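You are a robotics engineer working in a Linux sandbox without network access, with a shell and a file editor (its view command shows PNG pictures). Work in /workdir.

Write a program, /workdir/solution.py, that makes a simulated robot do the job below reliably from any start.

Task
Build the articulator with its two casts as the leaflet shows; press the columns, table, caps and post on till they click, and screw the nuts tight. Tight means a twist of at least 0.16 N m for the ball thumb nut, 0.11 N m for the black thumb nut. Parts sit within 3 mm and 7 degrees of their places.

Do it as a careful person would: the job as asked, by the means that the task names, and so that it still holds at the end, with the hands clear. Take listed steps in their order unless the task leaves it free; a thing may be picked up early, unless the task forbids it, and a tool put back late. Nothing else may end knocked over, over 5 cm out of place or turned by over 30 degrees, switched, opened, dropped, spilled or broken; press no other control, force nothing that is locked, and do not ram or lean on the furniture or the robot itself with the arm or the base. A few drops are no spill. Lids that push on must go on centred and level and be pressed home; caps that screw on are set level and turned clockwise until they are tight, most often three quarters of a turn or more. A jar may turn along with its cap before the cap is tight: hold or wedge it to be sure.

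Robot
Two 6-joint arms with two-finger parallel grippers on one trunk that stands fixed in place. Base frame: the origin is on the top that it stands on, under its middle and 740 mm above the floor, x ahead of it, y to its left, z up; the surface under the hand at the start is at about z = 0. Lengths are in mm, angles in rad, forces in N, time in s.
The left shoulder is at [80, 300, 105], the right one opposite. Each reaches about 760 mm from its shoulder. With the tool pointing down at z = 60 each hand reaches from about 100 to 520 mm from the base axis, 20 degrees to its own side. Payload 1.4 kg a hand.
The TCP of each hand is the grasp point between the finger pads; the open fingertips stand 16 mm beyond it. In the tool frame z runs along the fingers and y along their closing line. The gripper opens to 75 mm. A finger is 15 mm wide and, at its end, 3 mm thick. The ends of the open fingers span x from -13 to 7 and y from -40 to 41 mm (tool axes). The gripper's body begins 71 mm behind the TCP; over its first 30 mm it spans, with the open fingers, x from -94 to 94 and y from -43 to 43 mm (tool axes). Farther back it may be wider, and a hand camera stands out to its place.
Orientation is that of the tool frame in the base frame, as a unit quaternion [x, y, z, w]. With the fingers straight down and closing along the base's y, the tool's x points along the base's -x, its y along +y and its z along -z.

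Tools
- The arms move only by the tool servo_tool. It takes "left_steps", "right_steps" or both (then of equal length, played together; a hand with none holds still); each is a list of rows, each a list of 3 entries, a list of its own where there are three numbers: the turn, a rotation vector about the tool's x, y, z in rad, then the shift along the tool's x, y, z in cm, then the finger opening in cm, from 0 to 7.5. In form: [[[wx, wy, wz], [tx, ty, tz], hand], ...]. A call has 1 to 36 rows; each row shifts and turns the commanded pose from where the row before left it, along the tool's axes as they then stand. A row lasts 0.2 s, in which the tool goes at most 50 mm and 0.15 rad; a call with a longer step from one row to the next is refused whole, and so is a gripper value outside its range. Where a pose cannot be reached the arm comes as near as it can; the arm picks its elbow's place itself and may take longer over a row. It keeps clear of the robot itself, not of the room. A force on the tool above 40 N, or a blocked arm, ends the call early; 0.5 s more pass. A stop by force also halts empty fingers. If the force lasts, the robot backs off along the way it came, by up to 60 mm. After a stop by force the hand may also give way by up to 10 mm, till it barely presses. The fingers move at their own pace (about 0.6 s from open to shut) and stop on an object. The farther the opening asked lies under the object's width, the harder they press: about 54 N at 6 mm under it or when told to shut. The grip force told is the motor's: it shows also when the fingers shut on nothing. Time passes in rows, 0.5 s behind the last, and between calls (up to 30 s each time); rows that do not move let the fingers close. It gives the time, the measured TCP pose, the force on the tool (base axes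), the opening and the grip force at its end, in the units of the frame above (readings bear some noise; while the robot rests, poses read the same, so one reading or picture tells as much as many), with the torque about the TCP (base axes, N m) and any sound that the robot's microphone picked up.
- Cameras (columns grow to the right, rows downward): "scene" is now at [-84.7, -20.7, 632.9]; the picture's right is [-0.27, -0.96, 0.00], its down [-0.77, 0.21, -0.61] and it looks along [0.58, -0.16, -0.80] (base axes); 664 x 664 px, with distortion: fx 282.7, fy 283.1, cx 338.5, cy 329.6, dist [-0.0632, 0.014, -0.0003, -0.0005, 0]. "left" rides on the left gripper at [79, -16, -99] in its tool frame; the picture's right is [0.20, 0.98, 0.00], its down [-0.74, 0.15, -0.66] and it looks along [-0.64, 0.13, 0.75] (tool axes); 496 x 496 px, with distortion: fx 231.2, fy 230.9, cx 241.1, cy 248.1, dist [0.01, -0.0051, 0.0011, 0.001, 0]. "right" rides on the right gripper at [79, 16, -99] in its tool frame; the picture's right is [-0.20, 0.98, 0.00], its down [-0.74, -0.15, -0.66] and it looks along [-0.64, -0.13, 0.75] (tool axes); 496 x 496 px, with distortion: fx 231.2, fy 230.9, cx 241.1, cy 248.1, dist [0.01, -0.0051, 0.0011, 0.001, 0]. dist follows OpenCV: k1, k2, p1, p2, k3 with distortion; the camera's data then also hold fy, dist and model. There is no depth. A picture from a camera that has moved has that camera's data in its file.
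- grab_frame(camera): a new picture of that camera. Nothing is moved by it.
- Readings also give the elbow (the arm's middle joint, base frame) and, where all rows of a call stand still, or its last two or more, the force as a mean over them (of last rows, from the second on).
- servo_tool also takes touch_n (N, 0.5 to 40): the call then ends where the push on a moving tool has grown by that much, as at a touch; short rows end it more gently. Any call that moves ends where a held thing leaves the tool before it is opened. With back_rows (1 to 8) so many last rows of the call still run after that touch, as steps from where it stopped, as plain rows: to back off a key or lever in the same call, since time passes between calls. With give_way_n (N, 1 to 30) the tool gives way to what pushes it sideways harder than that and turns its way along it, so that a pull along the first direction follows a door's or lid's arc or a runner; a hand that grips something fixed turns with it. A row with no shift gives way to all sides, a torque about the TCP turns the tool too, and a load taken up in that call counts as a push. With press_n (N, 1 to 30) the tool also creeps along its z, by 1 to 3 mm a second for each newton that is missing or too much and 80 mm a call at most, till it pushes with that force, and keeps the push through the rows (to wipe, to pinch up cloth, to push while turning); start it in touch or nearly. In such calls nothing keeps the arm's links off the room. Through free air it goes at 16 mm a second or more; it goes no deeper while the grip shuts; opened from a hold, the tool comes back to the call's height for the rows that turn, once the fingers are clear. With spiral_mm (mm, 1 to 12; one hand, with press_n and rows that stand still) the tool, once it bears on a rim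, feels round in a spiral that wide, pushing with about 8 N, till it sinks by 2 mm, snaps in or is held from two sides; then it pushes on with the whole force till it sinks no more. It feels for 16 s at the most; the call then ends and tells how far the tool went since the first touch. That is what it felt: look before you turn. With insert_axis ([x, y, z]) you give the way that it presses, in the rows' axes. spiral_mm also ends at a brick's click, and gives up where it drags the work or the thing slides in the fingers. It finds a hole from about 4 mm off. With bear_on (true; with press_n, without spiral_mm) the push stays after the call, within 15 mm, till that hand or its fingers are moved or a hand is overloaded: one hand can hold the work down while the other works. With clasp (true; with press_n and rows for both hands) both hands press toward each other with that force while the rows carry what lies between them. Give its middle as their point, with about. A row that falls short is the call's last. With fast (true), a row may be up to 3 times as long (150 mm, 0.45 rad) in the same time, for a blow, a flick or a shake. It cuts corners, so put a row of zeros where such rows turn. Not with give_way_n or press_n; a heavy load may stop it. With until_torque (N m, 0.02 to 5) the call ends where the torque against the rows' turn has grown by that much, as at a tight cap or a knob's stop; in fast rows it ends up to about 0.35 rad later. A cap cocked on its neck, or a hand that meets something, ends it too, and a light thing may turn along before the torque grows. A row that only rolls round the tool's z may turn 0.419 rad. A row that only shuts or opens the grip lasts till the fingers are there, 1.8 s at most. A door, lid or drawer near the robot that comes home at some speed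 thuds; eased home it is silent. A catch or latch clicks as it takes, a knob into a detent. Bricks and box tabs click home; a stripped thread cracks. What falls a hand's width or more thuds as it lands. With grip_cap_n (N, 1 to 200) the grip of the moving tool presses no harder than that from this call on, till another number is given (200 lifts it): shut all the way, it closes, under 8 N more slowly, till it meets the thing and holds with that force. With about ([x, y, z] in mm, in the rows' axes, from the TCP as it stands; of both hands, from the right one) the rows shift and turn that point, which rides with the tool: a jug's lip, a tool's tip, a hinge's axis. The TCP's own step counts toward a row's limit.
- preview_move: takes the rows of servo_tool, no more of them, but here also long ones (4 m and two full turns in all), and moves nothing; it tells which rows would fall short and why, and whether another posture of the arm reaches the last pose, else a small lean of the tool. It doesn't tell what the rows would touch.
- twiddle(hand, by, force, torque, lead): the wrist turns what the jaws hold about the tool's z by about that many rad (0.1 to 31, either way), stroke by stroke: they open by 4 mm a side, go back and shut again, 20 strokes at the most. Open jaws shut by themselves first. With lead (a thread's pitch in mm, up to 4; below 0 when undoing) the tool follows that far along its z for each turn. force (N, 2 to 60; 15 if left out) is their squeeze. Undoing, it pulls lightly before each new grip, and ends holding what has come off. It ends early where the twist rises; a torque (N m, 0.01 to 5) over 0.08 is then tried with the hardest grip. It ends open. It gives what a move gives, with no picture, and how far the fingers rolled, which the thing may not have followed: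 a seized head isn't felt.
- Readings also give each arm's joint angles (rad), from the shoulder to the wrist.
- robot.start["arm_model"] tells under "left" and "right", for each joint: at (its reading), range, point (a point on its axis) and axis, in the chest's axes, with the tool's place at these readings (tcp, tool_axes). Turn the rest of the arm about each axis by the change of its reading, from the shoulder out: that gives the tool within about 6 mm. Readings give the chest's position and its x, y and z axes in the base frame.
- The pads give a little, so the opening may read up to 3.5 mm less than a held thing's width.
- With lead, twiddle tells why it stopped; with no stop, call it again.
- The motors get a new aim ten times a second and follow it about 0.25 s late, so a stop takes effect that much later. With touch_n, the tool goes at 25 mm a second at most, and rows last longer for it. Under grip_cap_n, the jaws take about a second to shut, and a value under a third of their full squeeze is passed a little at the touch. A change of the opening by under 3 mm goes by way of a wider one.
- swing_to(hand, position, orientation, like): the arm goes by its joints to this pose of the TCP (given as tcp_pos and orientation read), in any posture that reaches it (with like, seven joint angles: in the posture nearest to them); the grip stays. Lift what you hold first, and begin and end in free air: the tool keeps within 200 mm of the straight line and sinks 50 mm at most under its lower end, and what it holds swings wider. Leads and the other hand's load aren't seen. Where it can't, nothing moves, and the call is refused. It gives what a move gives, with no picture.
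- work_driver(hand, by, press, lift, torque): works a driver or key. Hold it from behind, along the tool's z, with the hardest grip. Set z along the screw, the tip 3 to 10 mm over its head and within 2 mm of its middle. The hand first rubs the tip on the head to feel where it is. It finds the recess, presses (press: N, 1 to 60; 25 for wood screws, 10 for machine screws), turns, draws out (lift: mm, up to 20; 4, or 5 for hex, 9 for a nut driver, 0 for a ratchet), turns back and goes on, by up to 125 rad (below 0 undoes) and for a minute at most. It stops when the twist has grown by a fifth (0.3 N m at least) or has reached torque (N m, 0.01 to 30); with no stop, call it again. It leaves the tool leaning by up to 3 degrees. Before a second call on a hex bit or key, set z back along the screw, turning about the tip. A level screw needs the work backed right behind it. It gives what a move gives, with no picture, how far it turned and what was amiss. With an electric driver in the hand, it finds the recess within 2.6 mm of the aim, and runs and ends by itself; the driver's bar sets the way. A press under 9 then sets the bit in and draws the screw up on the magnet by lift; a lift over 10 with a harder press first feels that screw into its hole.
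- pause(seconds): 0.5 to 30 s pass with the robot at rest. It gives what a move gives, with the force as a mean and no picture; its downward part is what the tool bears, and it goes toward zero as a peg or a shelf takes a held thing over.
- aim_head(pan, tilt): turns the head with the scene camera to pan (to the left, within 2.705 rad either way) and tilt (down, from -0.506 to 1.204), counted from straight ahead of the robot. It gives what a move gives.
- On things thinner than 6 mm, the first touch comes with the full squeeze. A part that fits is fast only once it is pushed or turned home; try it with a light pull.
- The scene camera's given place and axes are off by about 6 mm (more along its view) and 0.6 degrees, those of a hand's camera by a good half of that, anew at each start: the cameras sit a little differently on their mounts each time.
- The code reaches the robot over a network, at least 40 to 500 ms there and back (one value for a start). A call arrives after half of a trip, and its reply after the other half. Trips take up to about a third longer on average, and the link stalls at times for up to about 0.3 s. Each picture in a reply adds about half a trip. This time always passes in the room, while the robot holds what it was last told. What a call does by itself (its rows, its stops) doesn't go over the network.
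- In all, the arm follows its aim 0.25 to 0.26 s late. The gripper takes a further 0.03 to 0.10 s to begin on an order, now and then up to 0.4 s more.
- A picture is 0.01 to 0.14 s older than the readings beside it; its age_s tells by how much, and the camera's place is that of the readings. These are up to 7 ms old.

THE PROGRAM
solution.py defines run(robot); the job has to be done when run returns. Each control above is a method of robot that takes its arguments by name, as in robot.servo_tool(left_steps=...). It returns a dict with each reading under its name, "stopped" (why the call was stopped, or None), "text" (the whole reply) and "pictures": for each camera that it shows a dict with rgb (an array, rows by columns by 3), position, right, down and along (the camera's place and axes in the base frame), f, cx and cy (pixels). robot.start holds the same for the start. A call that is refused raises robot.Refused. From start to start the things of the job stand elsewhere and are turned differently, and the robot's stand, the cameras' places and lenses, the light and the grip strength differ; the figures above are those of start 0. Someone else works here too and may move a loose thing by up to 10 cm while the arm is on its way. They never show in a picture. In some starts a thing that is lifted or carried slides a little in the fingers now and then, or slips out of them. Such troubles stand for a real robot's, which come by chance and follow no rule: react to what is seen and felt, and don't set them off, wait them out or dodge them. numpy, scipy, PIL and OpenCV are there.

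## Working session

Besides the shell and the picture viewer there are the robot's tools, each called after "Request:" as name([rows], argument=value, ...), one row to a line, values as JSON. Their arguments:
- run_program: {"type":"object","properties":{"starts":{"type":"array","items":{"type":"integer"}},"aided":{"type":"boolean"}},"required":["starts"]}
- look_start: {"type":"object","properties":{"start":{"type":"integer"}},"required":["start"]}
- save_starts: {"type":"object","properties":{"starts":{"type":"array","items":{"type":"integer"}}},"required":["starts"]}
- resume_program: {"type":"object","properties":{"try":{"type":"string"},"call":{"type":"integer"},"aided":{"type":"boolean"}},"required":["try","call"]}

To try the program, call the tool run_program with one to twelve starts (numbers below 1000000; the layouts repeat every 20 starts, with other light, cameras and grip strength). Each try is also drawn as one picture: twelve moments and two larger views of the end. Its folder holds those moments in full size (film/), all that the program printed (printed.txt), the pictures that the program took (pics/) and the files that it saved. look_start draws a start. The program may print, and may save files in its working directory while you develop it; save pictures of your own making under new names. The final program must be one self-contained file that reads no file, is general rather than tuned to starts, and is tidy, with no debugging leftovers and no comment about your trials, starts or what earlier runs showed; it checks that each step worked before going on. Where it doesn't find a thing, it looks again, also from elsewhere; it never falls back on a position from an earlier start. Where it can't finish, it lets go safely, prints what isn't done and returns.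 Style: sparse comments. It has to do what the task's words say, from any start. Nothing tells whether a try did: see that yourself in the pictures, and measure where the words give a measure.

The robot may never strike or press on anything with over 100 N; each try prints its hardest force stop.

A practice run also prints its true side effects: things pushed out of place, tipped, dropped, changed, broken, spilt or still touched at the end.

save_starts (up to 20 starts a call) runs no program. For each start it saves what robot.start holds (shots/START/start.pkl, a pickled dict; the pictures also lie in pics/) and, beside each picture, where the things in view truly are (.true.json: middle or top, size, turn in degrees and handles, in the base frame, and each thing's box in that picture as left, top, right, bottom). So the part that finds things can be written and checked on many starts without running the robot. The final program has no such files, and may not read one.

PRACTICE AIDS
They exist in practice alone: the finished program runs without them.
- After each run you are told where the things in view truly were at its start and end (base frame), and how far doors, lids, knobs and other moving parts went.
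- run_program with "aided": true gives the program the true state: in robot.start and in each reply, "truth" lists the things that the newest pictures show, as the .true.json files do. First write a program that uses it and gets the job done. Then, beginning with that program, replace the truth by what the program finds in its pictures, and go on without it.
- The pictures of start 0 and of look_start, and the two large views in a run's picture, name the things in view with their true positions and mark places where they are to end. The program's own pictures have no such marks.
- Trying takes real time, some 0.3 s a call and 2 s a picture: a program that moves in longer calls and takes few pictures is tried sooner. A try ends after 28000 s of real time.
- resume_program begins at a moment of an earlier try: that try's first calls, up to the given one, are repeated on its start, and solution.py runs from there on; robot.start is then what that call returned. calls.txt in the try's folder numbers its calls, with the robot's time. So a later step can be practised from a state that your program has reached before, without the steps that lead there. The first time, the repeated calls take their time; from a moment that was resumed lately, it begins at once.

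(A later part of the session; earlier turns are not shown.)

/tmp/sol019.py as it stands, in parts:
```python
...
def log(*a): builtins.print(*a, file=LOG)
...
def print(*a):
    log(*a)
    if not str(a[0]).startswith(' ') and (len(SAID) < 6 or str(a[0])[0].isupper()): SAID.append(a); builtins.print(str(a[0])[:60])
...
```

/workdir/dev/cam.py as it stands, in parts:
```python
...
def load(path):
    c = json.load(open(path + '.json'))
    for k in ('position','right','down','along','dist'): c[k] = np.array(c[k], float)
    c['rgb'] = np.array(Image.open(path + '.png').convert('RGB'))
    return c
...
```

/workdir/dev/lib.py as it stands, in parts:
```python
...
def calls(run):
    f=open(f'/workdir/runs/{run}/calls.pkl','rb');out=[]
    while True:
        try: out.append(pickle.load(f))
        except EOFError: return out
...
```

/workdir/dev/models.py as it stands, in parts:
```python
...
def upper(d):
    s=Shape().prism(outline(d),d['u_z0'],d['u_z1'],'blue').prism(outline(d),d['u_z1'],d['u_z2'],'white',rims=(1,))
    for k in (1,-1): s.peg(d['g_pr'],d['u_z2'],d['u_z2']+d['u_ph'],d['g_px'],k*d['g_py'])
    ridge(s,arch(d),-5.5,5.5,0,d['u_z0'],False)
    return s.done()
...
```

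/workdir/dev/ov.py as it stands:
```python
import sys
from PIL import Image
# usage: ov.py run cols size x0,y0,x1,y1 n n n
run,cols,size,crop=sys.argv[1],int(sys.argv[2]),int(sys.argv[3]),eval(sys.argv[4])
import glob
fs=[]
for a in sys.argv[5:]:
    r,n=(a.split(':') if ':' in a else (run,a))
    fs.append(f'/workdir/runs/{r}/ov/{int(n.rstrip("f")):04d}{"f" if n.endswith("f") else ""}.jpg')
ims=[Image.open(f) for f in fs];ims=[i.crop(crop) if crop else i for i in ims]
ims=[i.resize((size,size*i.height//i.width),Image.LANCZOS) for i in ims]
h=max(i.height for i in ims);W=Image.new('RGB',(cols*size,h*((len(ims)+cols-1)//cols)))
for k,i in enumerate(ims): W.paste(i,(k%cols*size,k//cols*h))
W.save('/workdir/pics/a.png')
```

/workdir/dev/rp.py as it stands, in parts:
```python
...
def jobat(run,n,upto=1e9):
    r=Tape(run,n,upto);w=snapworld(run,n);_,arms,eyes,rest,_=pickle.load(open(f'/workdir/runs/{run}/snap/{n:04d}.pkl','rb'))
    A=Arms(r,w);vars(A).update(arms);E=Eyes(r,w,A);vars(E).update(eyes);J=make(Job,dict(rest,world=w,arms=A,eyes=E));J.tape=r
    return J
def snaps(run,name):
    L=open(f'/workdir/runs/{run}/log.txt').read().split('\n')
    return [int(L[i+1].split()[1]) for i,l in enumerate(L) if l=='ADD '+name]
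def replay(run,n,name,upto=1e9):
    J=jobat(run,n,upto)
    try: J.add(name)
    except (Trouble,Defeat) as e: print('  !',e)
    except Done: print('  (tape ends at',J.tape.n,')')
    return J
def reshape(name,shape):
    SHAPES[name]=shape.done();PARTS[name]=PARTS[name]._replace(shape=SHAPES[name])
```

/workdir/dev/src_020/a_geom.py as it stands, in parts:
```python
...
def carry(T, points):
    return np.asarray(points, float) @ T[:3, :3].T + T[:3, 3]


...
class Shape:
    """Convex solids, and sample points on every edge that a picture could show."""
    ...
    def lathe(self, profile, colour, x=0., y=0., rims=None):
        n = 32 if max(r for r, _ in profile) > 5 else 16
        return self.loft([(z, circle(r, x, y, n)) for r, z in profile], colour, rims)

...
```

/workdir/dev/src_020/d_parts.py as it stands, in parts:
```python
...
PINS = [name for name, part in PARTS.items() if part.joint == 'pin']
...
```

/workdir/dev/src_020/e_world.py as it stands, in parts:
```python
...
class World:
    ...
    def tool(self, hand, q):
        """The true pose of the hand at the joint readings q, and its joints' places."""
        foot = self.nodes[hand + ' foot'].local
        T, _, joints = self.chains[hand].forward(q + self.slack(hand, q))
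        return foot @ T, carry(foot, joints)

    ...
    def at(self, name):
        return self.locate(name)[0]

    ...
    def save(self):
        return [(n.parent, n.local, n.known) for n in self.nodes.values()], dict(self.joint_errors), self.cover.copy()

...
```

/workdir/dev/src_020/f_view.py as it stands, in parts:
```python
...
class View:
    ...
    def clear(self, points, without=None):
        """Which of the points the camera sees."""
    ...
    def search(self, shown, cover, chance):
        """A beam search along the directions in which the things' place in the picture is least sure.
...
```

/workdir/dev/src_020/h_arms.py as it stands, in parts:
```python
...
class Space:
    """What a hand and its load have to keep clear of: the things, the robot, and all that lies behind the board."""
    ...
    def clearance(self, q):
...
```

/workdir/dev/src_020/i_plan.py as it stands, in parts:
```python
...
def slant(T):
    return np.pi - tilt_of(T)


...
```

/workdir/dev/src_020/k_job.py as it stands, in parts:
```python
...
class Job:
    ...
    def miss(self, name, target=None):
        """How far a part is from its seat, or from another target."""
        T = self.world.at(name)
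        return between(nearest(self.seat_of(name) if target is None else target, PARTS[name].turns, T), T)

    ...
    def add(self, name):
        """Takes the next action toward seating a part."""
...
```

View /workdir/pics/a.png

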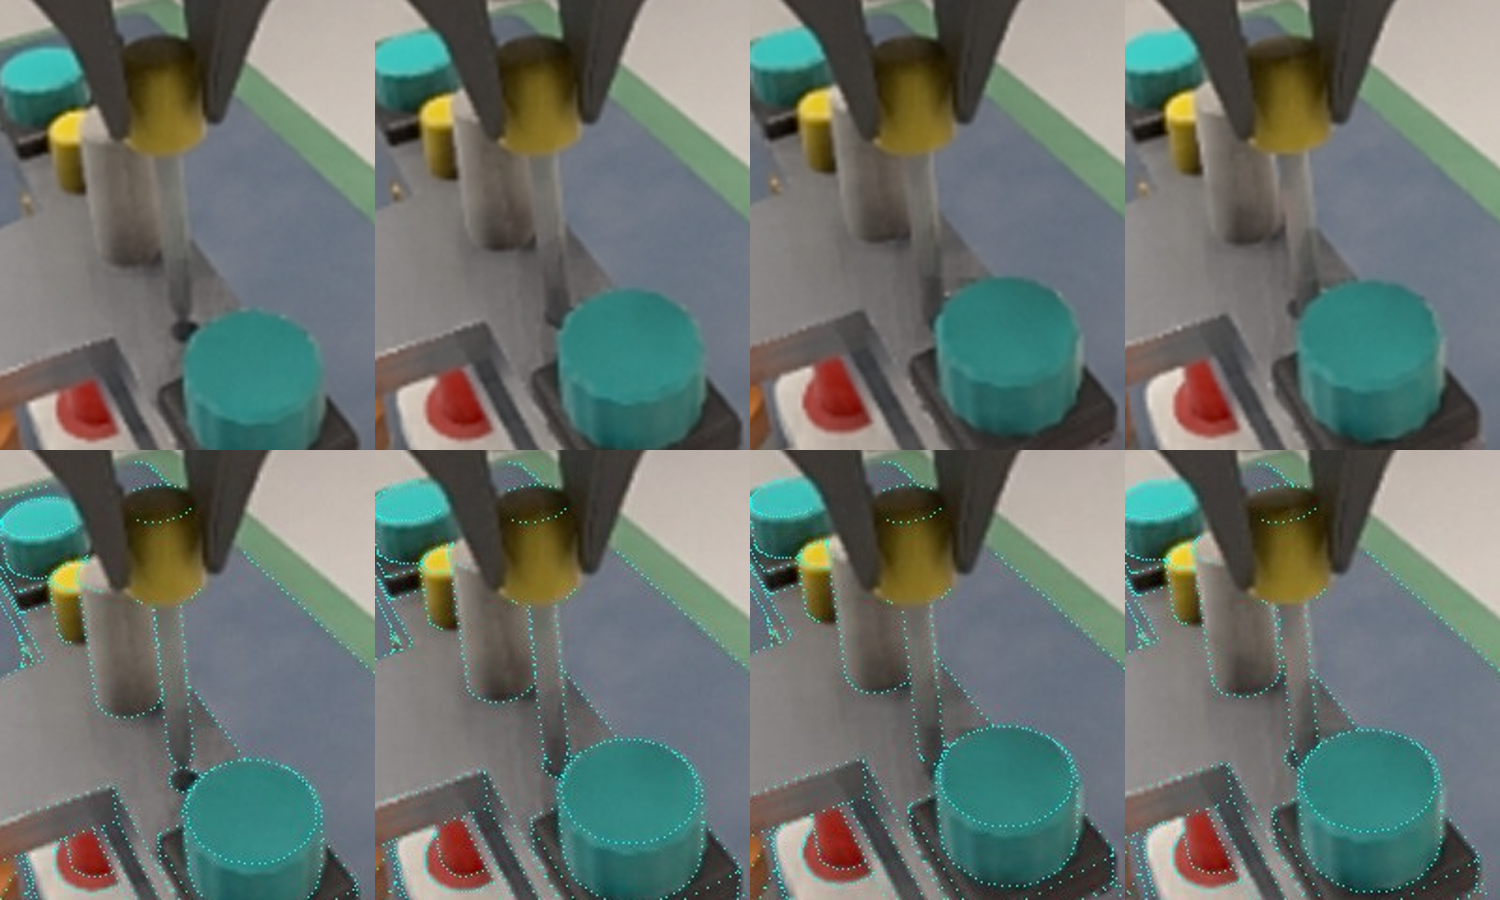

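```bash
cd /workdir && cat > dev/pins.py <<'E'
import re,glob,sys
for f in sorted(sum([glob.glob('runs/%s_start*/log.txt'%r) for r in sys.argv[1:]],[])):
    cur=None; out={}; first=False
    for l in open(f):
        l=re.sub(' +',' ',l.strip())
        if l.startswith('ADD '): cur=l[4:]
        elif cur and 'pin' in cur:
            o=out.setdefault(cur,[])
            v=[float(x) for x in re.findall(r'-?\d+\.?\d*',l)]
            if l.startswith('plan') and 'pitch' in l: o.append('p'+re.search(r'pitch (\d+)',l).group(1))
            if l.startswith('off'): off=v;first=True
            if l.startswith('seen') and first:
                first=False;ok=v[2]<(36 if 'lock' in cur else 93)
                if len(o)<6: o.append(f"{'IN' if ok else 'x'}({off[0]:.1f},{off[1]:.1f}>{v[0]:.1f},{v[1]:.1f}{'' if ok else ',%.1f'%v[2]})")
    print(f[5:8]+f[14:16],' | '.join(k[0].upper()+' '+' '.join(v) for k,v in out.items() if 'lock' in k))
E
python3 dev/pins.py 018 019 020
```

```text
01836 L p16 x(-2.8,0.5>-1.8,0.1,40.6) IN(-2.3,0.6>0.7,0.3) | R p24 IN(-1.0,-0.4>0.4,0.6)
01837 L p16 IN(-0.5,-1.6>0.6,0.9) | R p24 x(-0.3,0.2>-0.4,0.1,40.1) x(-0.1,-0.2>0.7,-0.2,40.2) x(-0.1,-0.0>-0.5,-1.4,40.2) IN(1.1,-1.4>0.3,1.7)
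01838 L p16 IN(1.2,2.0>-0.1,-0.4) | R p24 IN(-0.3,-0.1>0.5,0.6)
01839 L p16 IN(-1.0,-1.4>0.3,0.5) | R p24 IN(-1.1,-0.4>0.9,0.8)
01840 L p16 IN(0.2,-1.2>0.8,-0.2) | R p24 IN(-1.6,-0.2>1.9,5.8) x(0.4,-0.8>0.5,-0.8,41.1) x(1.3,-1.7>-0.3,-3.2,41.1) IN(1.1,-2.1>0.6,2.0)
01841 L p16 IN(-0.9,-1.4>0.4,0.9) | R p24 IN(-1.1,-0.3>1.4,1.2)
01842 
01843 L p16 IN(-1.7,-0.2>-0.1,0.8) | R p24 IN(-1.4,1.1>0.4,0.8)
01844 
01845 L p16 IN(-0.9,-1.1>1.1,0.6) | R p24 x(-0.9,0.6>-1.0,-0.2,39.9) IN(-0.7,0.2>1.2,1.3)
01846 L p16 IN(1.0,-0.3>0.8,0.3) | R p24 IN(-0.4,-0.2>1.9,5.5)
01847 L p16 IN(-1.7,0.2>-0.1,1.1) | R p24 IN(-0.5,-0.0>-0.0,0.9)
01948 L p16 IN(-1.9,-0.3>-0.1,0.4) | R p24 IN(-0.9,0.1>0.6,0.8)
01949 L p16 IN(-0.9,-0.8>0.4,0.6) | R p24 x(-2.1,-1.0>-0.4,-0.6,40.4) x(-0.2,-1.3>-0.4,-1.1,40.6) x(-1.6,-1.8>0.0,-1.2,40.6) IN(0.1,-0.5>0.8,1.6) p32
01950 L p16 IN(-0.1,-0.6>1.0,0.1) | R p24 IN(-0.5,0.2>0.9,0.7)
01951 L p16 IN(-0.3,-0.3>-0.0,0.1) | R p24 x(-1.1,-0.6>-1.3,0.2,40.2) x(-0.8,-0.8>1.8,-1.2,40.3) x(0.0,0.1>-0.9,-0.9,40.3) IN(0.8,-0.3>0.4,0.8)
01952 L p16 IN(-1.3,-0.7>0.1,0.3) | R p24 x(-0.5,0.1>0.8,-0.4,40.1) x(0.9,-1.1>0.1,-0.2,40.3) x(0.5,-0.0>-0.8,-1.5,40.4) IN(0.9,-0.6>0.5,1.4)
01953 L p16 IN(-1.1,-2.0>0.9,0.5) | R p24 IN(0.2,0.9>1.2,4.3)
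01954 L p16 x(-2.1,-0.4>-1.6,0.9,40.2) IN(-1.9,-0.3>1.1,0.5) | R p24 IN(-1.0,0.3>0.2,0.4)
01955 L p16 IN(-2.2,-1.5>-0.1,0.5) | R p24 x(-1.2,0.2>0.5,-0.6,40.5) IN(-0.0,-0.5>0.2,0.9)
01956 L p16 IN(-1.1,-0.4>0.1,0.4) | R p24 IN(-1.8,0.6>0.3,0.9)
01957 L p16 x(-2.6,-0.9>-1.7,-1.4,40.3) IN(-0.9,-0.7>0.5,0.7)
01958 L p16 IN(-1.4,-0.9>0.1,0.4) | R p24 x(0.1,-0.9>0.7,-0.2,40.3) x(1.2,0.0>0.0,-0.1,40.3) x(-0.4,-0.6>-0.2,-1.2,40.3) IN(0.2,0.4>0.3,1.7)
01959 L p16 IN(-1.1,-1.7>0.9,1.4) | R p24 x(-1.4,-0.7>-0.0,-1.0,40.2) IN(0.8,-1.3>1.0,0.9)
02060 L p16 x(-2.3,-1.6>-1.6,-0.9,40.6) IN(-1.5,-0.9>0.2,0.7) | R p24 x(-1.6,0.7>-2.4,-0.1,40.4) IN(-3.1,0.2>0.1,1.0)
02061 L p16 IN(-1.1,-0.6>-0.2,0.1) | R p24 IN(-0.4,1.1>-0.0,0.9)
02062 L p16 IN(-0.5,-1.2>0.9,0.7) | R p24 IN(-0.1,-0.1>0.3,0.8)
02063 L p16 x(-3.1,-1.5>-2.0,-0.4,40.6) IN(-1.9,0.2>-0.1,0.1) | R p24 x(-0.7,-1.5>0.4,1.6,40.1) x(-1.7,0.7>-1.3,-0.9,40.0) x(-1.1,-0.8>1.0,-0.5,39.5) x(1.1,-1.4>1.6,6.5,38.9) x(-1.3,2.8>-1.8,0.6,43.4)
02064 L p16 IN(-0.9,-2.6>1.4,2.6) | R p24 IN(-0.9,-0.2>0.7,0.9)
02065 L p16 IN(-0.5,-1.7>0.4,0.6) | R p24 x(-0.4,-0.0>-0.4,0.2,39.8) x(-0.2,0.3>-0.2,0.3,39.9) x(0.1,-0.1>-0.5,-2.2,40.0) IN(1.7,-0.7>0.5,1.9)
02066 L p16 x(-0.3,-1.4>-0.3,-1.6,40.2) IN(1.1,-1.1>1.1,0.5) | R p24 IN(0.5,0.5>0.6,0.7)
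02067 L p16 IN(-0.8,-1.1>0.2,0.4) | R p24 x(-0.3,-0.1>-0.0,0.2,39.9) x(0.0,-0.9>-1.0,0.7,40.3) x(-1.6,-0.2>0.0,-0.3,40.0) x(-0.9,-1.6>0.2,6.4,39.4) x(-1.1,-1.2>-0.1,6.2,39.4) p56 p40 p32 p32
02068 L p16 IN(-0.0,-0.3>0.2,0.4) | R p24 IN(0.1,0.3>0.2,0.9)
02069 L p16 IN(-1.1,-0.1>0.3,0.9) | R p24 x(-0.7,0.1>0.9,0.0,40.1) x(1.9,-0.3>-0.6,-0.6,40.2) x(-0.3,0.2>-1.5,-1.7,40.2) IN(0.1,-0.7>1.1,1.4)
02070 L p16 IN(-1.7,-0.0>0.4,1.5) | R p24 IN(-1.4,-0.7>1.1,2.0)
02071 L p16 IN(-0.8,-0.8>0.4,0.8) | R p24 x(0.2,-0.1>0.4,-1.0,40.5) IN(-0.2,-1.1>0.7,1.2)
```

```bash
cd /workdir && python3 dev/ov.py 020_start63 3 500 None 548 552 554; python3 - <<'E'
exec(open('/workdir/dev/rp.py').read())
J=jobat('020_start63',552);w=J.world
_route=Space.route
def route(s,a,b):
    p=_route(s,a,b)
    for q in p: print(w.tool('right',q)[0][:3,3].round(),np.degrees(slant(w.tool('right',q)[0])).round(),round(s.clearance(q),1))
    return p
Space.route=route
print(J.miss('right lock pin'), w.at('upper frame')[:3,3])
J.tape.upto=553
try: J.add('right lock pin')
except Done: pass
E
python3 - <<'E'
import json,glob
for f in glob.glob('/workdir/shots/0/**/*.true.json',recursive=True)+glob.glob('/workdir/shots/0/*.true.json'):
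    d=json.load(open(f)); print(f,str(d)[:100])
    for t in (d if isinstance(d,list) else d.get('things',[])):
        if 'pin' in str(t): print(t)
E
```

```text
[12.02  5.9  44.83  0.04 -0.07 -0.  ] [316.09 -83.09 126.6 ]
[ 322. -117.  192.] 71.0 3.7
[ 322. -117.  201.] 71.0 11.7
[ 322. -117.  217.] 71.0 15.2
[ 322. -117.  239.] 71.0 21.5
[ 322. -117.  242.] 71.0 22.6
[327. -92. 240.] 66.0 17.1
[328. -68. 237.] 62.0 21.5
[325. -43. 231.] 58.0 22.5
[320. -19. 226.] 53.0 16.3
[313.   3. 219.] 49.0 17.3
[303.  25. 212.] 45.0 25.4
[290.  45. 205.] 41.0 15.4
[277.  63. 198.] 37.0 19.5
[262.  81. 190.] 33.0 30.0
[245.  97. 182.] 29.0 30.0
[226. 112. 174.] 25.0 30.0
[207. 125. 166.] 21.0 30.0
[187. 136. 158.] 17.0 30.0
[181. 139. 156.] 16.0 30.0
[182. 140. 132.] 14.0 30.0
[182. 140. 108.] 12.0 30.0
[181. 139.  91.] 12.0 30.0
[181. 139.  67.] 11.0 22.0
[181. 139.  66.] 11.0 21.2
/workdir/shots/0/pics/000_scene.true.json {'time_s': 0.0, 'things': [{'name': 'cross bar', 'centre': [230.0, 55.0, 13.0], 'size': [136.0, 22.0
{'name': 'pink wax bite', 'centre': [327.0, 60.0, 14.0], 'size': [63.0, 46.0, 11.0], 'yaw': -90.0, 'tilt': 0, 'foot_top_z': [8.0, 19.0], 'box': [254, 345, 279, 365]}
{'name': 'yellow lock pin', 'centre': [415.0, -170.0, 37.0], 'size': [14.0, 14.0, 57.0], 'yaw': -90.0, 'tilt': 0, 'foot_top_z': [8.0, 65.0], 'box': [342, 299, 347, 307]}
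{'name': 'yellow lock pin', 'centre': [415.0, -210.0, 37.0], 'size': [14.0, 14.0, 57.0], 'yaw': -90.0, 'tilt': 0, 'foot_top_z': [8.0, 65.0], 'box': [356, 296, 361, 304]}
{'name': 'incisal pin', 'centre': [415.0, -250.0, 73.0], 'size': [14.0, 14.0, 130.0], 'yaw': -90.0, 'tilt': 0, 'foot_top_z': [8.0, 138.0], 'box': [370, 284, 375, 302]}
/workdir/shots/0/pics/000_right.true.json {'time_s': 0.0, 'things': [{'name': 'cross bar', 'centre': [230.0, 55.0, 13.0], 'size': [136.0, 22.0
{'name': 'pink wax bite', 'centre': [327.0, 60.0, 14.0], 'size': [63.0, 46.0, 11.0], 'yaw': -90.0, 'tilt': 0, 'foot_top_z': [8.0, 19.0]}
{'name': 'yellow lock pin', 'centre': [415.0, -170.0, 37.0], 'size': [14.0, 14.0, 57.0], 'yaw': -90.0, 'tilt': 0, 'foot_top_z': [8.0, 65.0], 'box': [298, 186, 318, 210]}
{'name': 'yellow lock pin', 'centre': [415.0, -210.0, 37.0], 'size': [14.0, 14.0, 57.0], 'yaw': -90.0, 'tilt': 0, 'foot_top_z': [8.0, 65.0], 'box': [251, 196, 268, 220]}
{'name': 'incisal pin', 'centre': [415.0, -250.0, 73.0], 'size': [14.0, 14.0, 130.0], 'yaw': -90.0, 'tilt': 0, 'foot_top_z': [8.0, 138.0], 'box': [192, 204, 220, 294]}
/workdir/shots/0/pics/000_left.true.json {'time_s': 0.0, 'things': [{'name': 'cross bar', 'centre': [230.0, 55.0, 13.0], 'size': [136.0, 22.0
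{'name': 'pink wax bite', 'centre': [327.0, 60.0, 14.0], 'size': [63.0, 46.0, 11.0], 'yaw': -90.0, 'tilt': 0, 'foot_top_z': [8.0, 19.0]}
{'name': 'yellow lock pin', 'centre': [415.0, -170.0, 37.0], 'size': [14.0, 14.0, 57.0], 'yaw': -90.0, 'tilt': 0, 'foot_top_z': [8.0, 65.0]}
{'name': 'yellow lock pin', 'centre': [415.0, -210.0, 37.0], 'size': [14.0, 14.0, 57.0], 'yaw': -90.0, 'tilt': 0, 'foot_top_z': [8.0, 65.0]}
{'name': 'incisal pin', 'centre': [415.0, -250.0, 73.0], 'size': [14.0, 14.0, 130.0], 'yaw': -90.0, 'tilt': 0, 'foot_top_z': [8.0, 138.0]}
```

View /workdir/pics/a.png

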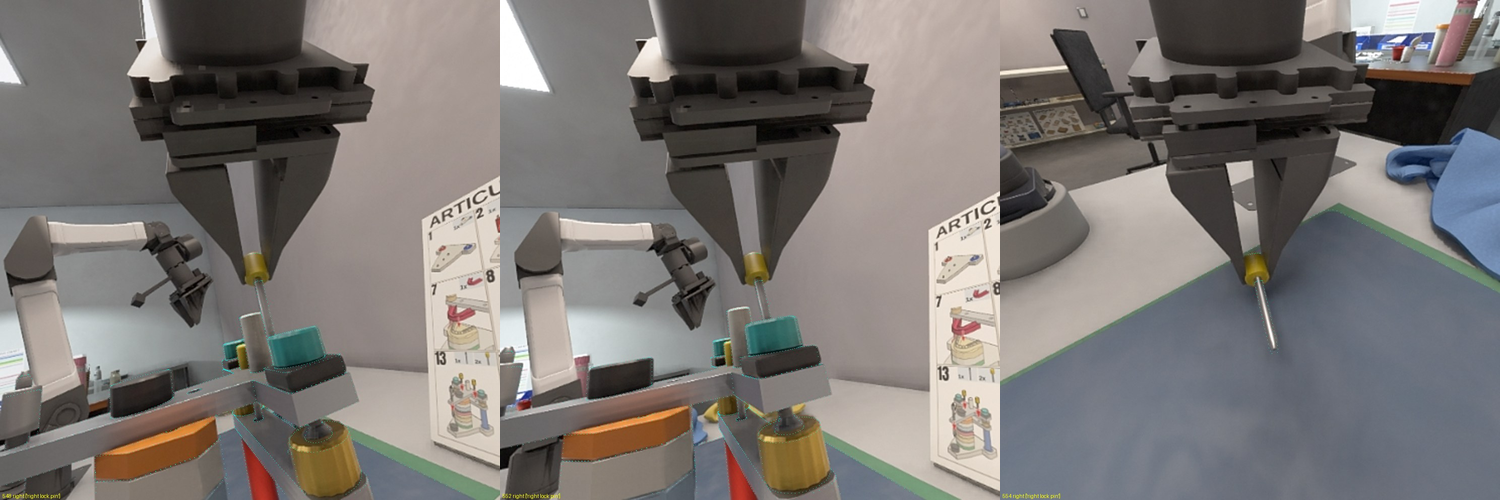

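```bash
cd /workdir && ls runs/020_start63/film; python3 - <<'E'
exec(open('/workdir/dev/lib.py').read())
C=calls('020_start63')
for i in (551,553,555,564,566,567,568):
    r=C[i][2];print(i,r['time'],r.get('heard'),[l[:200] for l in r['text'].split('\n') if l.strip() and not l.startswith(('left_','right_','chest','head','time'))])
E
python3 dev/ov.py 020_start63 3 500 None 565 569 573
```

```text
00_0s.png
01_45s.png
02_80s.png
03_142s.png
04_202s.png
05_328s.png
06_463s.png
07_685s.png
08_804s.png
09_997s.png
10_1167s.png
11_1345s.png
551 1157.9 None ["right joints allow a turn about the tool's z of: [2.793, -1.396]"]
553 1164.6 None ["right joints allow a turn about the tool's z of: [1.047, -0.524]"]
555 1166.8 None ["right joints allow a turn about the tool's z of: [3.665, -0.524]"]
564 1178.3 None ["right joints allow a turn about the tool's z of: [3.665, -0.524]"]
566 1188.4 None ["right joints allow a turn about the tool's z of: [2.618, -1.571]"]
567 1190.9 None ["right joints allow a turn about the tool's z of: [2.094, -2.094]"]
568 1193.7 None ["left joints allow a turn about the tool's z of: [2.443, -1.745]"]
```

View /workdir/pics/a.png

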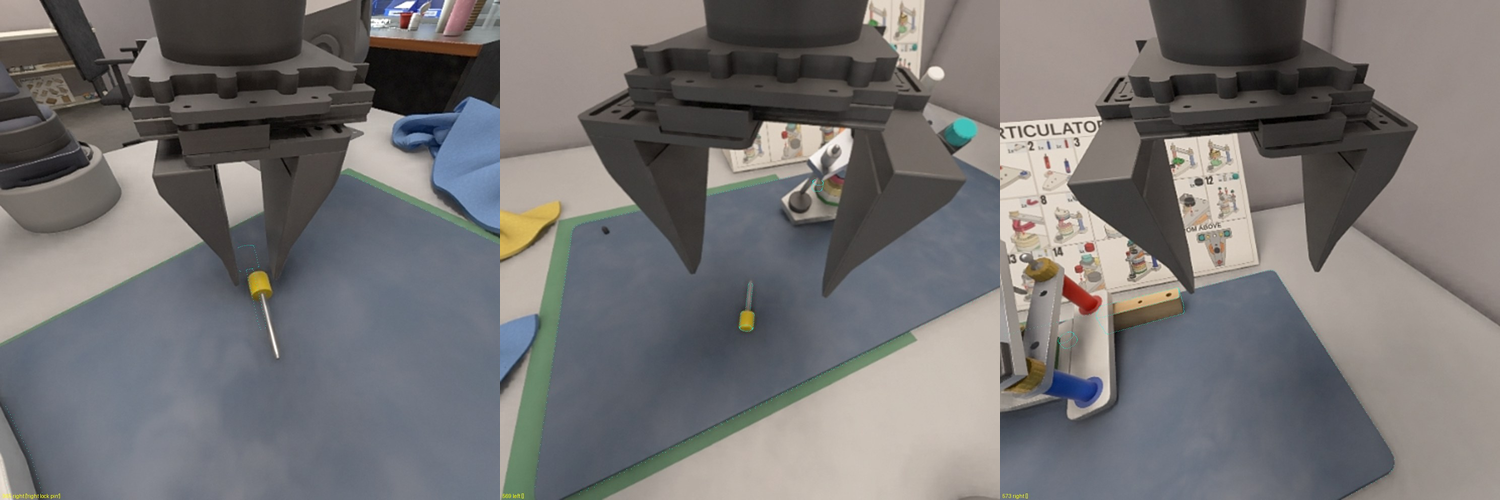

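```bash
cd /workdir && python3 - <<'E'
from PIL import Image
ims=[Image.open(f'runs/020_start63/film/{n}.png') for n in ('09_997s','10_1167s','11_1345s')]
print(ims[0].size)
ims=[i.resize((600,600*i.height//i.width)) for i in ims];W=Image.new('RGB',(1800,ims[0].height))
for k,i in enumerate(ims):W.paste(i,(600*k,0))
W.save('pics/b.png')
E
```

```text
(640, 400)
```

View /workdir/pics/b.png

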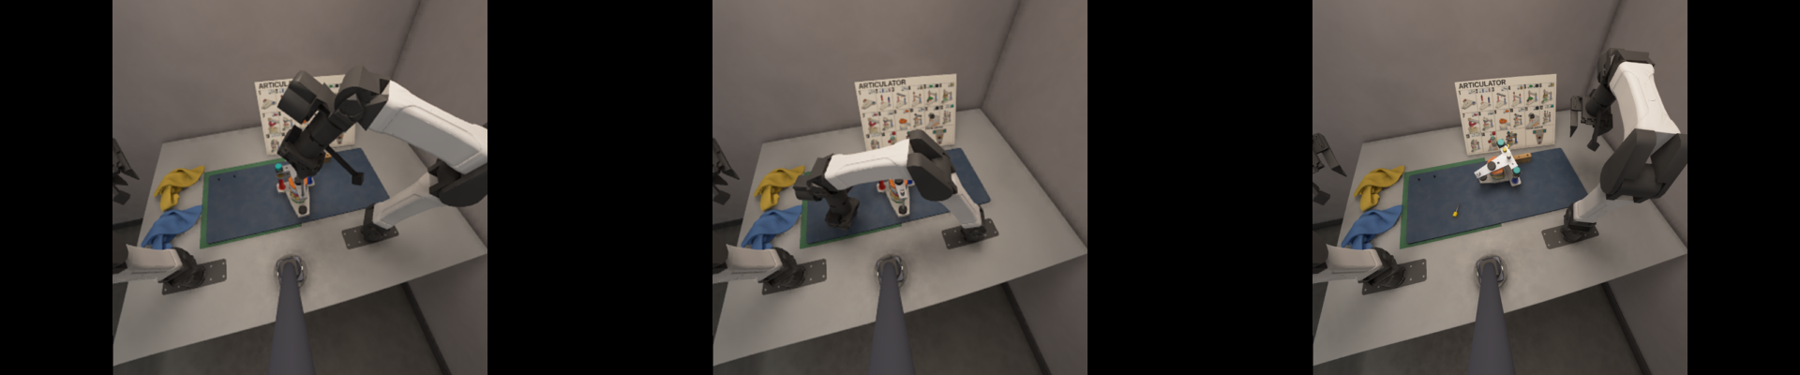

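```bash
cd /workdir && python3 - <<'E'
exec(open('/workdir/dev/rp.py').read())
J=jobat('020_start63',552);w=J.world
_route=Space.route
def route(s,a,b):
    p=_route(s,a,b)
    if J.tape.n>=564:
        print('route',s.hand,J.tape.n,'floor',s.floor,'things',len(s.things),'base',w.at('base')[:3,3],w.nodes['base'].known, 'board',w.at('board')[:3,3])
        for q in p:
            T,j=w.tool(s.hand,q);print(T[:3,3].round(),np.degrees(slant(T)).round(),'cam',carry(T,(79,16,-99)).round(),round(s.clearance(q),1),q)
    return p
Space.route=route
J.tape.upto=567
try:
    J.add('right lock pin'); J.eyes.search()
except Done: pass
E
```

```text
  off [ 23.95  -8.21 -10.22] [-1.6  -2.4  -0.98] in hand [42.34 -2.07 37.24]
  off [ 21.54  -7.15 -10.68] [-1.46 -2.28 -0.84] in hand [41.6  -2.21 38.27]
  off [ 19.78  -7.86 -11.52] [-1.64 -2.63 -0.9 ] in hand [41.2  -2.3  38.86]
route right 565 floor 56.999999999998025 things 21 base [315.71 -82.93   8.02] True board [310.81 -82.47   7.87]
[232.  86.  47.] 3.0 cam [300.  36. 142.] -35.2 [ 1.24  0.62  1.29  1.25  1.53 -1.44]
[232.  86.  53.] 3.0 cam [300.  37. 148.] -29.2 [ 1.24  0.62  1.27  1.27  1.53 -1.44]
[232.  86.  59.] 3.0 cam [300.  37. 154.] -23.2 [ 1.24  0.62  1.24  1.3   1.53 -1.44]
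[232.  86.  65.] 3.0 cam [300.  37. 160.] -17.2 [ 1.24  0.61  1.22  1.32  1.53 -1.44]
[232.  86.  71.] 3.0 cam [300.  36. 166.] -11.1 [ 1.24  0.61  1.2   1.34  1.53 -1.45]
[232.  86.  72.] 3.0 cam [300.  36. 167.] -10.2 [ 1.24  0.61  1.2   1.34  1.53 -1.45]
[232.  86.  78.] 3.0 cam [300.  37. 173.] -4.2 [ 1.24  0.61  1.17  1.37  1.53 -1.45]
[232.  86.  84.] 3.0 cam [300.  37. 179.] 1.8 [ 1.24  0.61  1.15  1.39  1.53 -1.45]
[232.  86.  90.] 3.0 cam [300.  37. 186.] 8.0 [ 1.24  0.62  1.12  1.42  1.53 -1.45]
[232.  86.  97.] 3.0 cam [300.  36. 192.] 14.8 [ 1.24  0.62  1.09  1.45  1.53 -1.45]
[248.  73. 103.] 3.0 cam [312.  17. 198.] 20.3 [ 1.19  0.59  1.11  1.44  1.54 -1.4 ]
[269.  55. 111.] 3.0 cam [324.  -9. 206.] 27.7 [ 1.13  0.56  1.13  1.44  1.54 -1.34]
[290.  35. 119.] 3.0 cam [335. -38. 213.] 19.1 [ 1.06  0.53  1.15  1.43  1.54 -1.28]
[307.  15. 126.] 4.0 cam [342. -64. 220.] 12.4 [ 0.99  0.5   1.17  1.42  1.54 -1.22]
[318.   1. 131.] 5.0 cam [346. -82. 224.] -2.5 [ 0.95  0.48  1.19  1.42  1.54 -1.18]
[321.  -4. 133.] 5.0 cam [347. -88. 225.] -3.6 [ 0.93  0.47  1.19  1.42  1.54 -1.17]
[324.  -9. 134.] 5.0 cam [348. -94. 227.] -8.0 [ 0.92  0.46  1.2   1.42  1.54 -1.15]
[328. -14. 136.] 5.0 cam [348. -99. 228.] -6.7 [ 0.9   0.45  1.2   1.42  1.54 -1.14]
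[331. -19. 137.] 5.0 cam [ 349. -105.  229.] -7.4 [ 0.89  0.45  1.2   1.41  1.54 -1.13]
[334. -24. 139.] 6.0 cam [ 349. -111.  231.] -7.1 [ 0.87  0.44  1.21  1.41  1.54 -1.11]
[337. -29. 140.] 6.0 cam [ 350. -117.  232.] -6.3 [ 0.86  0.43  1.21  1.41  1.54 -1.1 ]
[340. -34. 142.] 6.0 cam [ 350. -122.  233.] -4.5 [ 0.84  0.43  1.22  1.41  1.54 -1.09]
[342. -39. 143.] 6.0 cam [ 350. -128.  234.] -3.8 [ 0.83  0.42  1.22  1.41  1.54 -1.07]
[345. -44. 145.] 6.0 cam [ 350. -134.  236.] -4.0 [ 0.81  0.41  1.23  1.41  1.54 -1.06]
[348. -49. 146.] 7.0 cam [ 350. -139.  237.] -2.4 [ 0.8   0.4   1.23  1.41  1.54 -1.05]
[350. -54. 148.] 7.0 cam [ 349. -145.  238.] 1.6 [ 0.78  0.4   1.24  1.4   1.54 -1.03]
[353. -60. 149.] 7.0 cam [ 349. -151.  239.] 4.7 [ 0.77  0.39  1.24  1.4   1.54 -1.02]
[357. -68. 152.] 7.0 cam [ 348. -159.  241.] 7.2 [ 0.74  0.38  1.25  1.4   1.55 -0.99]
[361. -80. 155.] 8.0 cam [ 347. -171.  243.] 11.3 [ 0.71  0.36  1.26  1.4   1.55 -0.96]
[367. -96. 159.] 9.0 cam [ 344. -186.  246.] 18.4 [ 0.66  0.34  1.28  1.39  1.55 -0.92]
[ 373. -120.  165.] 10.0 cam [ 338. -208.  251.] 26.5 [ 0.59  0.31  1.3   1.39  1.55 -0.86]
[ 378. -144.  171.] 11.0 cam [ 331. -229.  255.] 30.0 [ 0.52  0.27  1.32  1.38  1.55 -0.79]
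[ 381. -168.  177.] 12.0 cam [ 322. -247.  258.] 30.0 [ 0.45  0.24  1.34  1.37  1.55 -0.73]
[ 383. -192.  182.] 13.0 cam [ 313. -264.  261.] 30.0 [ 0.38  0.2   1.37  1.37  1.55 -0.67]
[ 382. -215.  187.] 14.0 cam [ 303. -278.  264.] 30.0 [ 0.31  0.17  1.39  1.36  1.56 -0.6 ]
[ 380. -237.  191.] 15.0 cam [ 292. -291.  266.] 30.0 [ 0.24  0.14  1.41  1.35  1.56 -0.54]
[ 377. -259.  195.] 16.0 cam [ 281. -302.  269.] 30.0 [ 0.17  0.1   1.43  1.35  1.56 -0.47]
[ 372. -280.  199.] 17.0 cam [ 270. -311.  271.] 30.0 [ 0.1   0.07  1.46  1.34  1.56 -0.41]
[ 366. -299.  203.] 18.0 cam [ 260. -318.  272.] 30.0 [ 0.03  0.03  1.48  1.33  1.56 -0.35]
[ 359. -318.  207.] 19.0 cam [ 250. -324.  274.] 30.0 [-0.04 -0.    1.5   1.33  1.56 -0.28]
[ 351. -336.  210.] 20.0 cam [ 241. -329.  275.] 30.0 [-0.11 -0.03  1.52  1.32  1.57 -0.22]
[ 342. -353.  213.] 21.0 cam [ 232. -333.  276.] 30.0 [-0.18 -0.07  1.55  1.32  1.57 -0.15]
[ 332. -369.  216.] 22.0 cam [ 225. -336.  277.] 30.0 [-0.25 -0.1   1.57  1.31  1.57 -0.09]
[ 321. -383.  218.] 23.0 cam [ 218. -338.  278.] 30.0 [-0.32 -0.14  1.59  1.3   1.57 -0.02]
[ 317. -389.  219.] 24.0 cam [ 216. -338.  279.] 30.0 [-0.35 -0.15  1.6   1.3   1.57  0.  ]
route left 567 floor 56.999999999998025 things 21 base [315.71 -82.93   8.02] True board [310.81 -82.47   7.87]
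[312. 399. 222.] 26.0 cam [199. 374. 276.] 30.0 [-0.35 -0.15  1.6   1.3   1.57  0.01]
[323. 359. 212.] 23.0 cam [210. 348. 271.] 30.0 [-0.21 -0.12  1.6   1.32  1.57  0.04]
[327. 318. 202.] 20.0 cam [217. 321. 267.] 30.0 [-0.07 -0.08  1.61  1.33  1.57  0.07]
[325. 277. 192.] 17.0 cam [219. 292. 262.] 30.0 [ 0.08 -0.05  1.61  1.35  1.57  0.1 ]
[316. 237. 182.] 14.0 cam [217. 263. 258.] 30.0 [ 0.22 -0.02  1.62  1.37  1.58  0.13]
[302. 198. 172.] 11.0 cam [210. 234. 253.] 30.0 [0.36 0.01 1.62 1.38 1.58 0.16]
[281. 162. 162.] 8.0 cam [199. 207. 249.] 30.0 [0.51 0.04 1.63 1.4  1.58 0.19]
[255. 130. 153.] 5.0 cam [182. 181. 244.] 30.0 [0.66 0.08 1.63 1.41 1.58 0.22]
[224. 103. 143.] 2.0 cam [162. 158. 240.] 30.0 [0.81 0.11 1.64 1.43 1.58 0.25]
[206.  90. 138.] 0.0 cam [148. 146. 237.] 30.0 [0.89 0.13 1.64 1.44 1.58 0.27]
```

```bash
cd /workdir && cat > /tmp/p1.py <<'E'
exec(open('/workdir/dev/rp.py').read())
import builtins
from multiprocessing import Pool
def variant(cut,nose,tip):
    prof=[(6.15,41),(6.85,41.7),(6.85,56.3),(6.15,57)]
    return Shape().lathe(prof,'yellow',rims=(3,)).lathe([(tip,cut),(2.4,cut+nose),(2.4,41)],'steel',rims=())
V={'now':(0,3,1.2),'cut.8':(.8,3,1.2),'cut1.3':(1.3,2.5,1.3)}
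OUT=[]
_push=Job.push
def push(self,hand,goal,end,step):
    off=_push(self,hand,goal,end,step);OUT.append((step,off[:3].copy()));
    if off[2]<36: raise Done
    return off
Job.push=push
def one(a):
    run,name,v=a
    for n in PINS[1:]: reshape(n,variant(*V[v]))
    OUT.clear();S=snaps(run,name)
    p=builtins.print;builtins.print=lambda *a,**k:None
    try:
        if S: replay(run,S[0],name)
    finally: builtins.print=p
    return [o[1] for o in OUT if o[0]==3]
runs=[f'020_start{s}' for s in range(60,72)]
with Pool(2) as P:
    for v in V:
        for name in PINS[1:]:
            R=P.map(one,[(r,name,v) for r in runs])
            IN=np.array([r[-1] for r in R if r and r[-1][2]<36]);X=np.array([o for r in R for o in r[:3] if o[2]>36])
            print(v,name,'IN',IN[:,:2].mean(0),IN[:,:2].std(0),len(IN),'miss z',X[:,2].mean().round(2),X[:,2].std().round(2),len(X))
            print('    ',IN[:,1].round(1),'|',[tuple(x.round(1)) for x in X] if 0 else ' '.join('(%.1f,%.1f,%.1f)'%tuple(x) for x in X))
E
cp -r src /tmp/src_keep; time python3 /tmp/p1.py
```

```text
now left lock pin IN [0.43 0.78] [0.45 0.66] 12 miss z 40.48 0.19 3
     [0.7 0.1 0.7 0.1 2.6 0.6 0.5 0.4 0.4 0.9 1.5 0.8] | (-1.6,-0.9,40.6) (-2.0,-0.4,40.6) (-0.3,-1.6,40.2)
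now right lock pin IN [0.52 1.19] [0.36 0.43] 10 miss z 40.06 0.25 14
     [1.  0.9 0.8 0.9 1.9 0.7 0.9 1.4 2.  1.2] | (-2.4,-0.1,40.4) (0.4,1.6,40.1) (-1.3,-0.9,40.0) (1.0,-0.4,39.5) (-0.4,0.2,39.8) (-0.2,0.3,39.9) (-0.5,-2.2,40.0) (-0.0,0.2,39.9) (-1.0,0.7,40.3) (0.0,-0.3,40.0) (0.9,0.0,40.1) (-0.6,-0.6,40.2) (-1.5,-1.7,40.2) (0.4,-1.0,40.5)
cut.8 left lock pin IN [0.19 0.14] [0.35 0.52] 12 miss z 40.43 0.19 2
     [ 0.4 -0.3  0.4 -0.3 -0.9  0.   0.3  0.  -0.2  0.4  1.3  0.4] | (-1.8,-1.2,40.6) (-0.4,-1.7,40.2)
cut.8 right lock pin IN [0.25 0.79] [0.57 0.48] 10 miss z 40.07 0.27 13
     [1.1 0.6 0.6 0.3 1.2 0.4 0.2 0.7 1.9 0.8] | (-2.7,-0.8,40.5) (0.3,1.4,40.1) (-1.4,-1.0,40.0) (0.9,-0.6,39.5) (-0.6,-0.4,39.9) (-0.4,-0.5,40.0) (-0.8,-2.9,40.1) (0.4,2.7,39.8) (0.6,2.4,39.8) (0.7,-0.4,40.2) (-0.8,-1.1,40.2) (-1.8,-2.2,40.3) (0.3,-1.4,40.5)
cut1.3 left lock pin IN [0.23 0.28] [0.38 0.53] 12 miss z 40.42 0.18 2
     [ 0.5 -0.3  0.1 -0.4  1.   0.   0.3 -0.2 -0.1  0.3  1.5  0.4] | (-1.7,-1.2,40.6) (-0.4,-1.7,40.2)
cut1.3 right lock pin IN [0.29 0.89] [0.58 0.59] 10 miss z 40.09 0.25 13
     [1.4 0.7 0.5 0.3 1.3 0.5 0.2 0.7 2.2 1. ] | (-2.7,-0.8,40.4) (0.2,1.3,40.1) (-1.4,-1.1,40.0) (0.9,-0.7,39.5) (-0.5,-0.3,39.9) (-0.4,-0.3,40.0) (-0.7,-2.7,40.1) (0.3,2.5,39.9) (0.6,2.2,39.9) (0.7,-0.4,40.2) (-0.8,-1.1,40.2) (-1.7,-2.3,40.3) (0.4,-1.2,40.5)
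real	2m6.348s
user	3m43.089s
sys	0m10.820s
```

```bash
cd /workdir; ls; ls src dev; wc -l src/*.py; diff -rq src dev/src_020
```

```text
dev
pics
runs
shots
solution.py
src
start0
dev:
C.pkl
C2.pkl
V.pkl
X.npy
ba.py
ba2.py
base0.py
build.py
c12.pkl
cam.py
col.pkl
dims.json
ed.py
fing.py
fing2.py
fr.py
fr2.py
k0.py
k1.py
k2.py
k3.py
lg.sh
lib.py
lp.sh
m1.py
m2.py
m3.py
m4.py
m5.py
m6.py
m7.py
models.py
ortho.py
ov.py
pins.py
rc.py
rc2.py
rect.py
rp.py
sheet.py
sim.py
src_016
src_017
src_018
src_019
src_020
t1.py
t10.py
t11.py
t12.py
t13.py
t2.py
t3.py
t4.py
t5.py
t6.py
t7.py
t8.py
t9.py
u1.py
u2.py
u3.py
u4.py
wrap.py
x0.npy
zo.py
zoom.py

src:
a_geom.py
b_arm.py
c_cam.py
d_parts.py
e_world.py
f_view.py
g_hunt.py
h_arms.py
i_plan.py
j_eyes.py
k_job.py
   315 src/a_geom.py
    58 src/b_arm.py
   105 src/c_cam.py
   172 src/d_parts.py
   214 src/e_world.py
   212 src/f_view.py
   175 src/g_hunt.py
   205 src/h_arms.py
   121 src/i_plan.py
   183 src/j_eyes.py
   474 src/k_job.py
  2234 total
```

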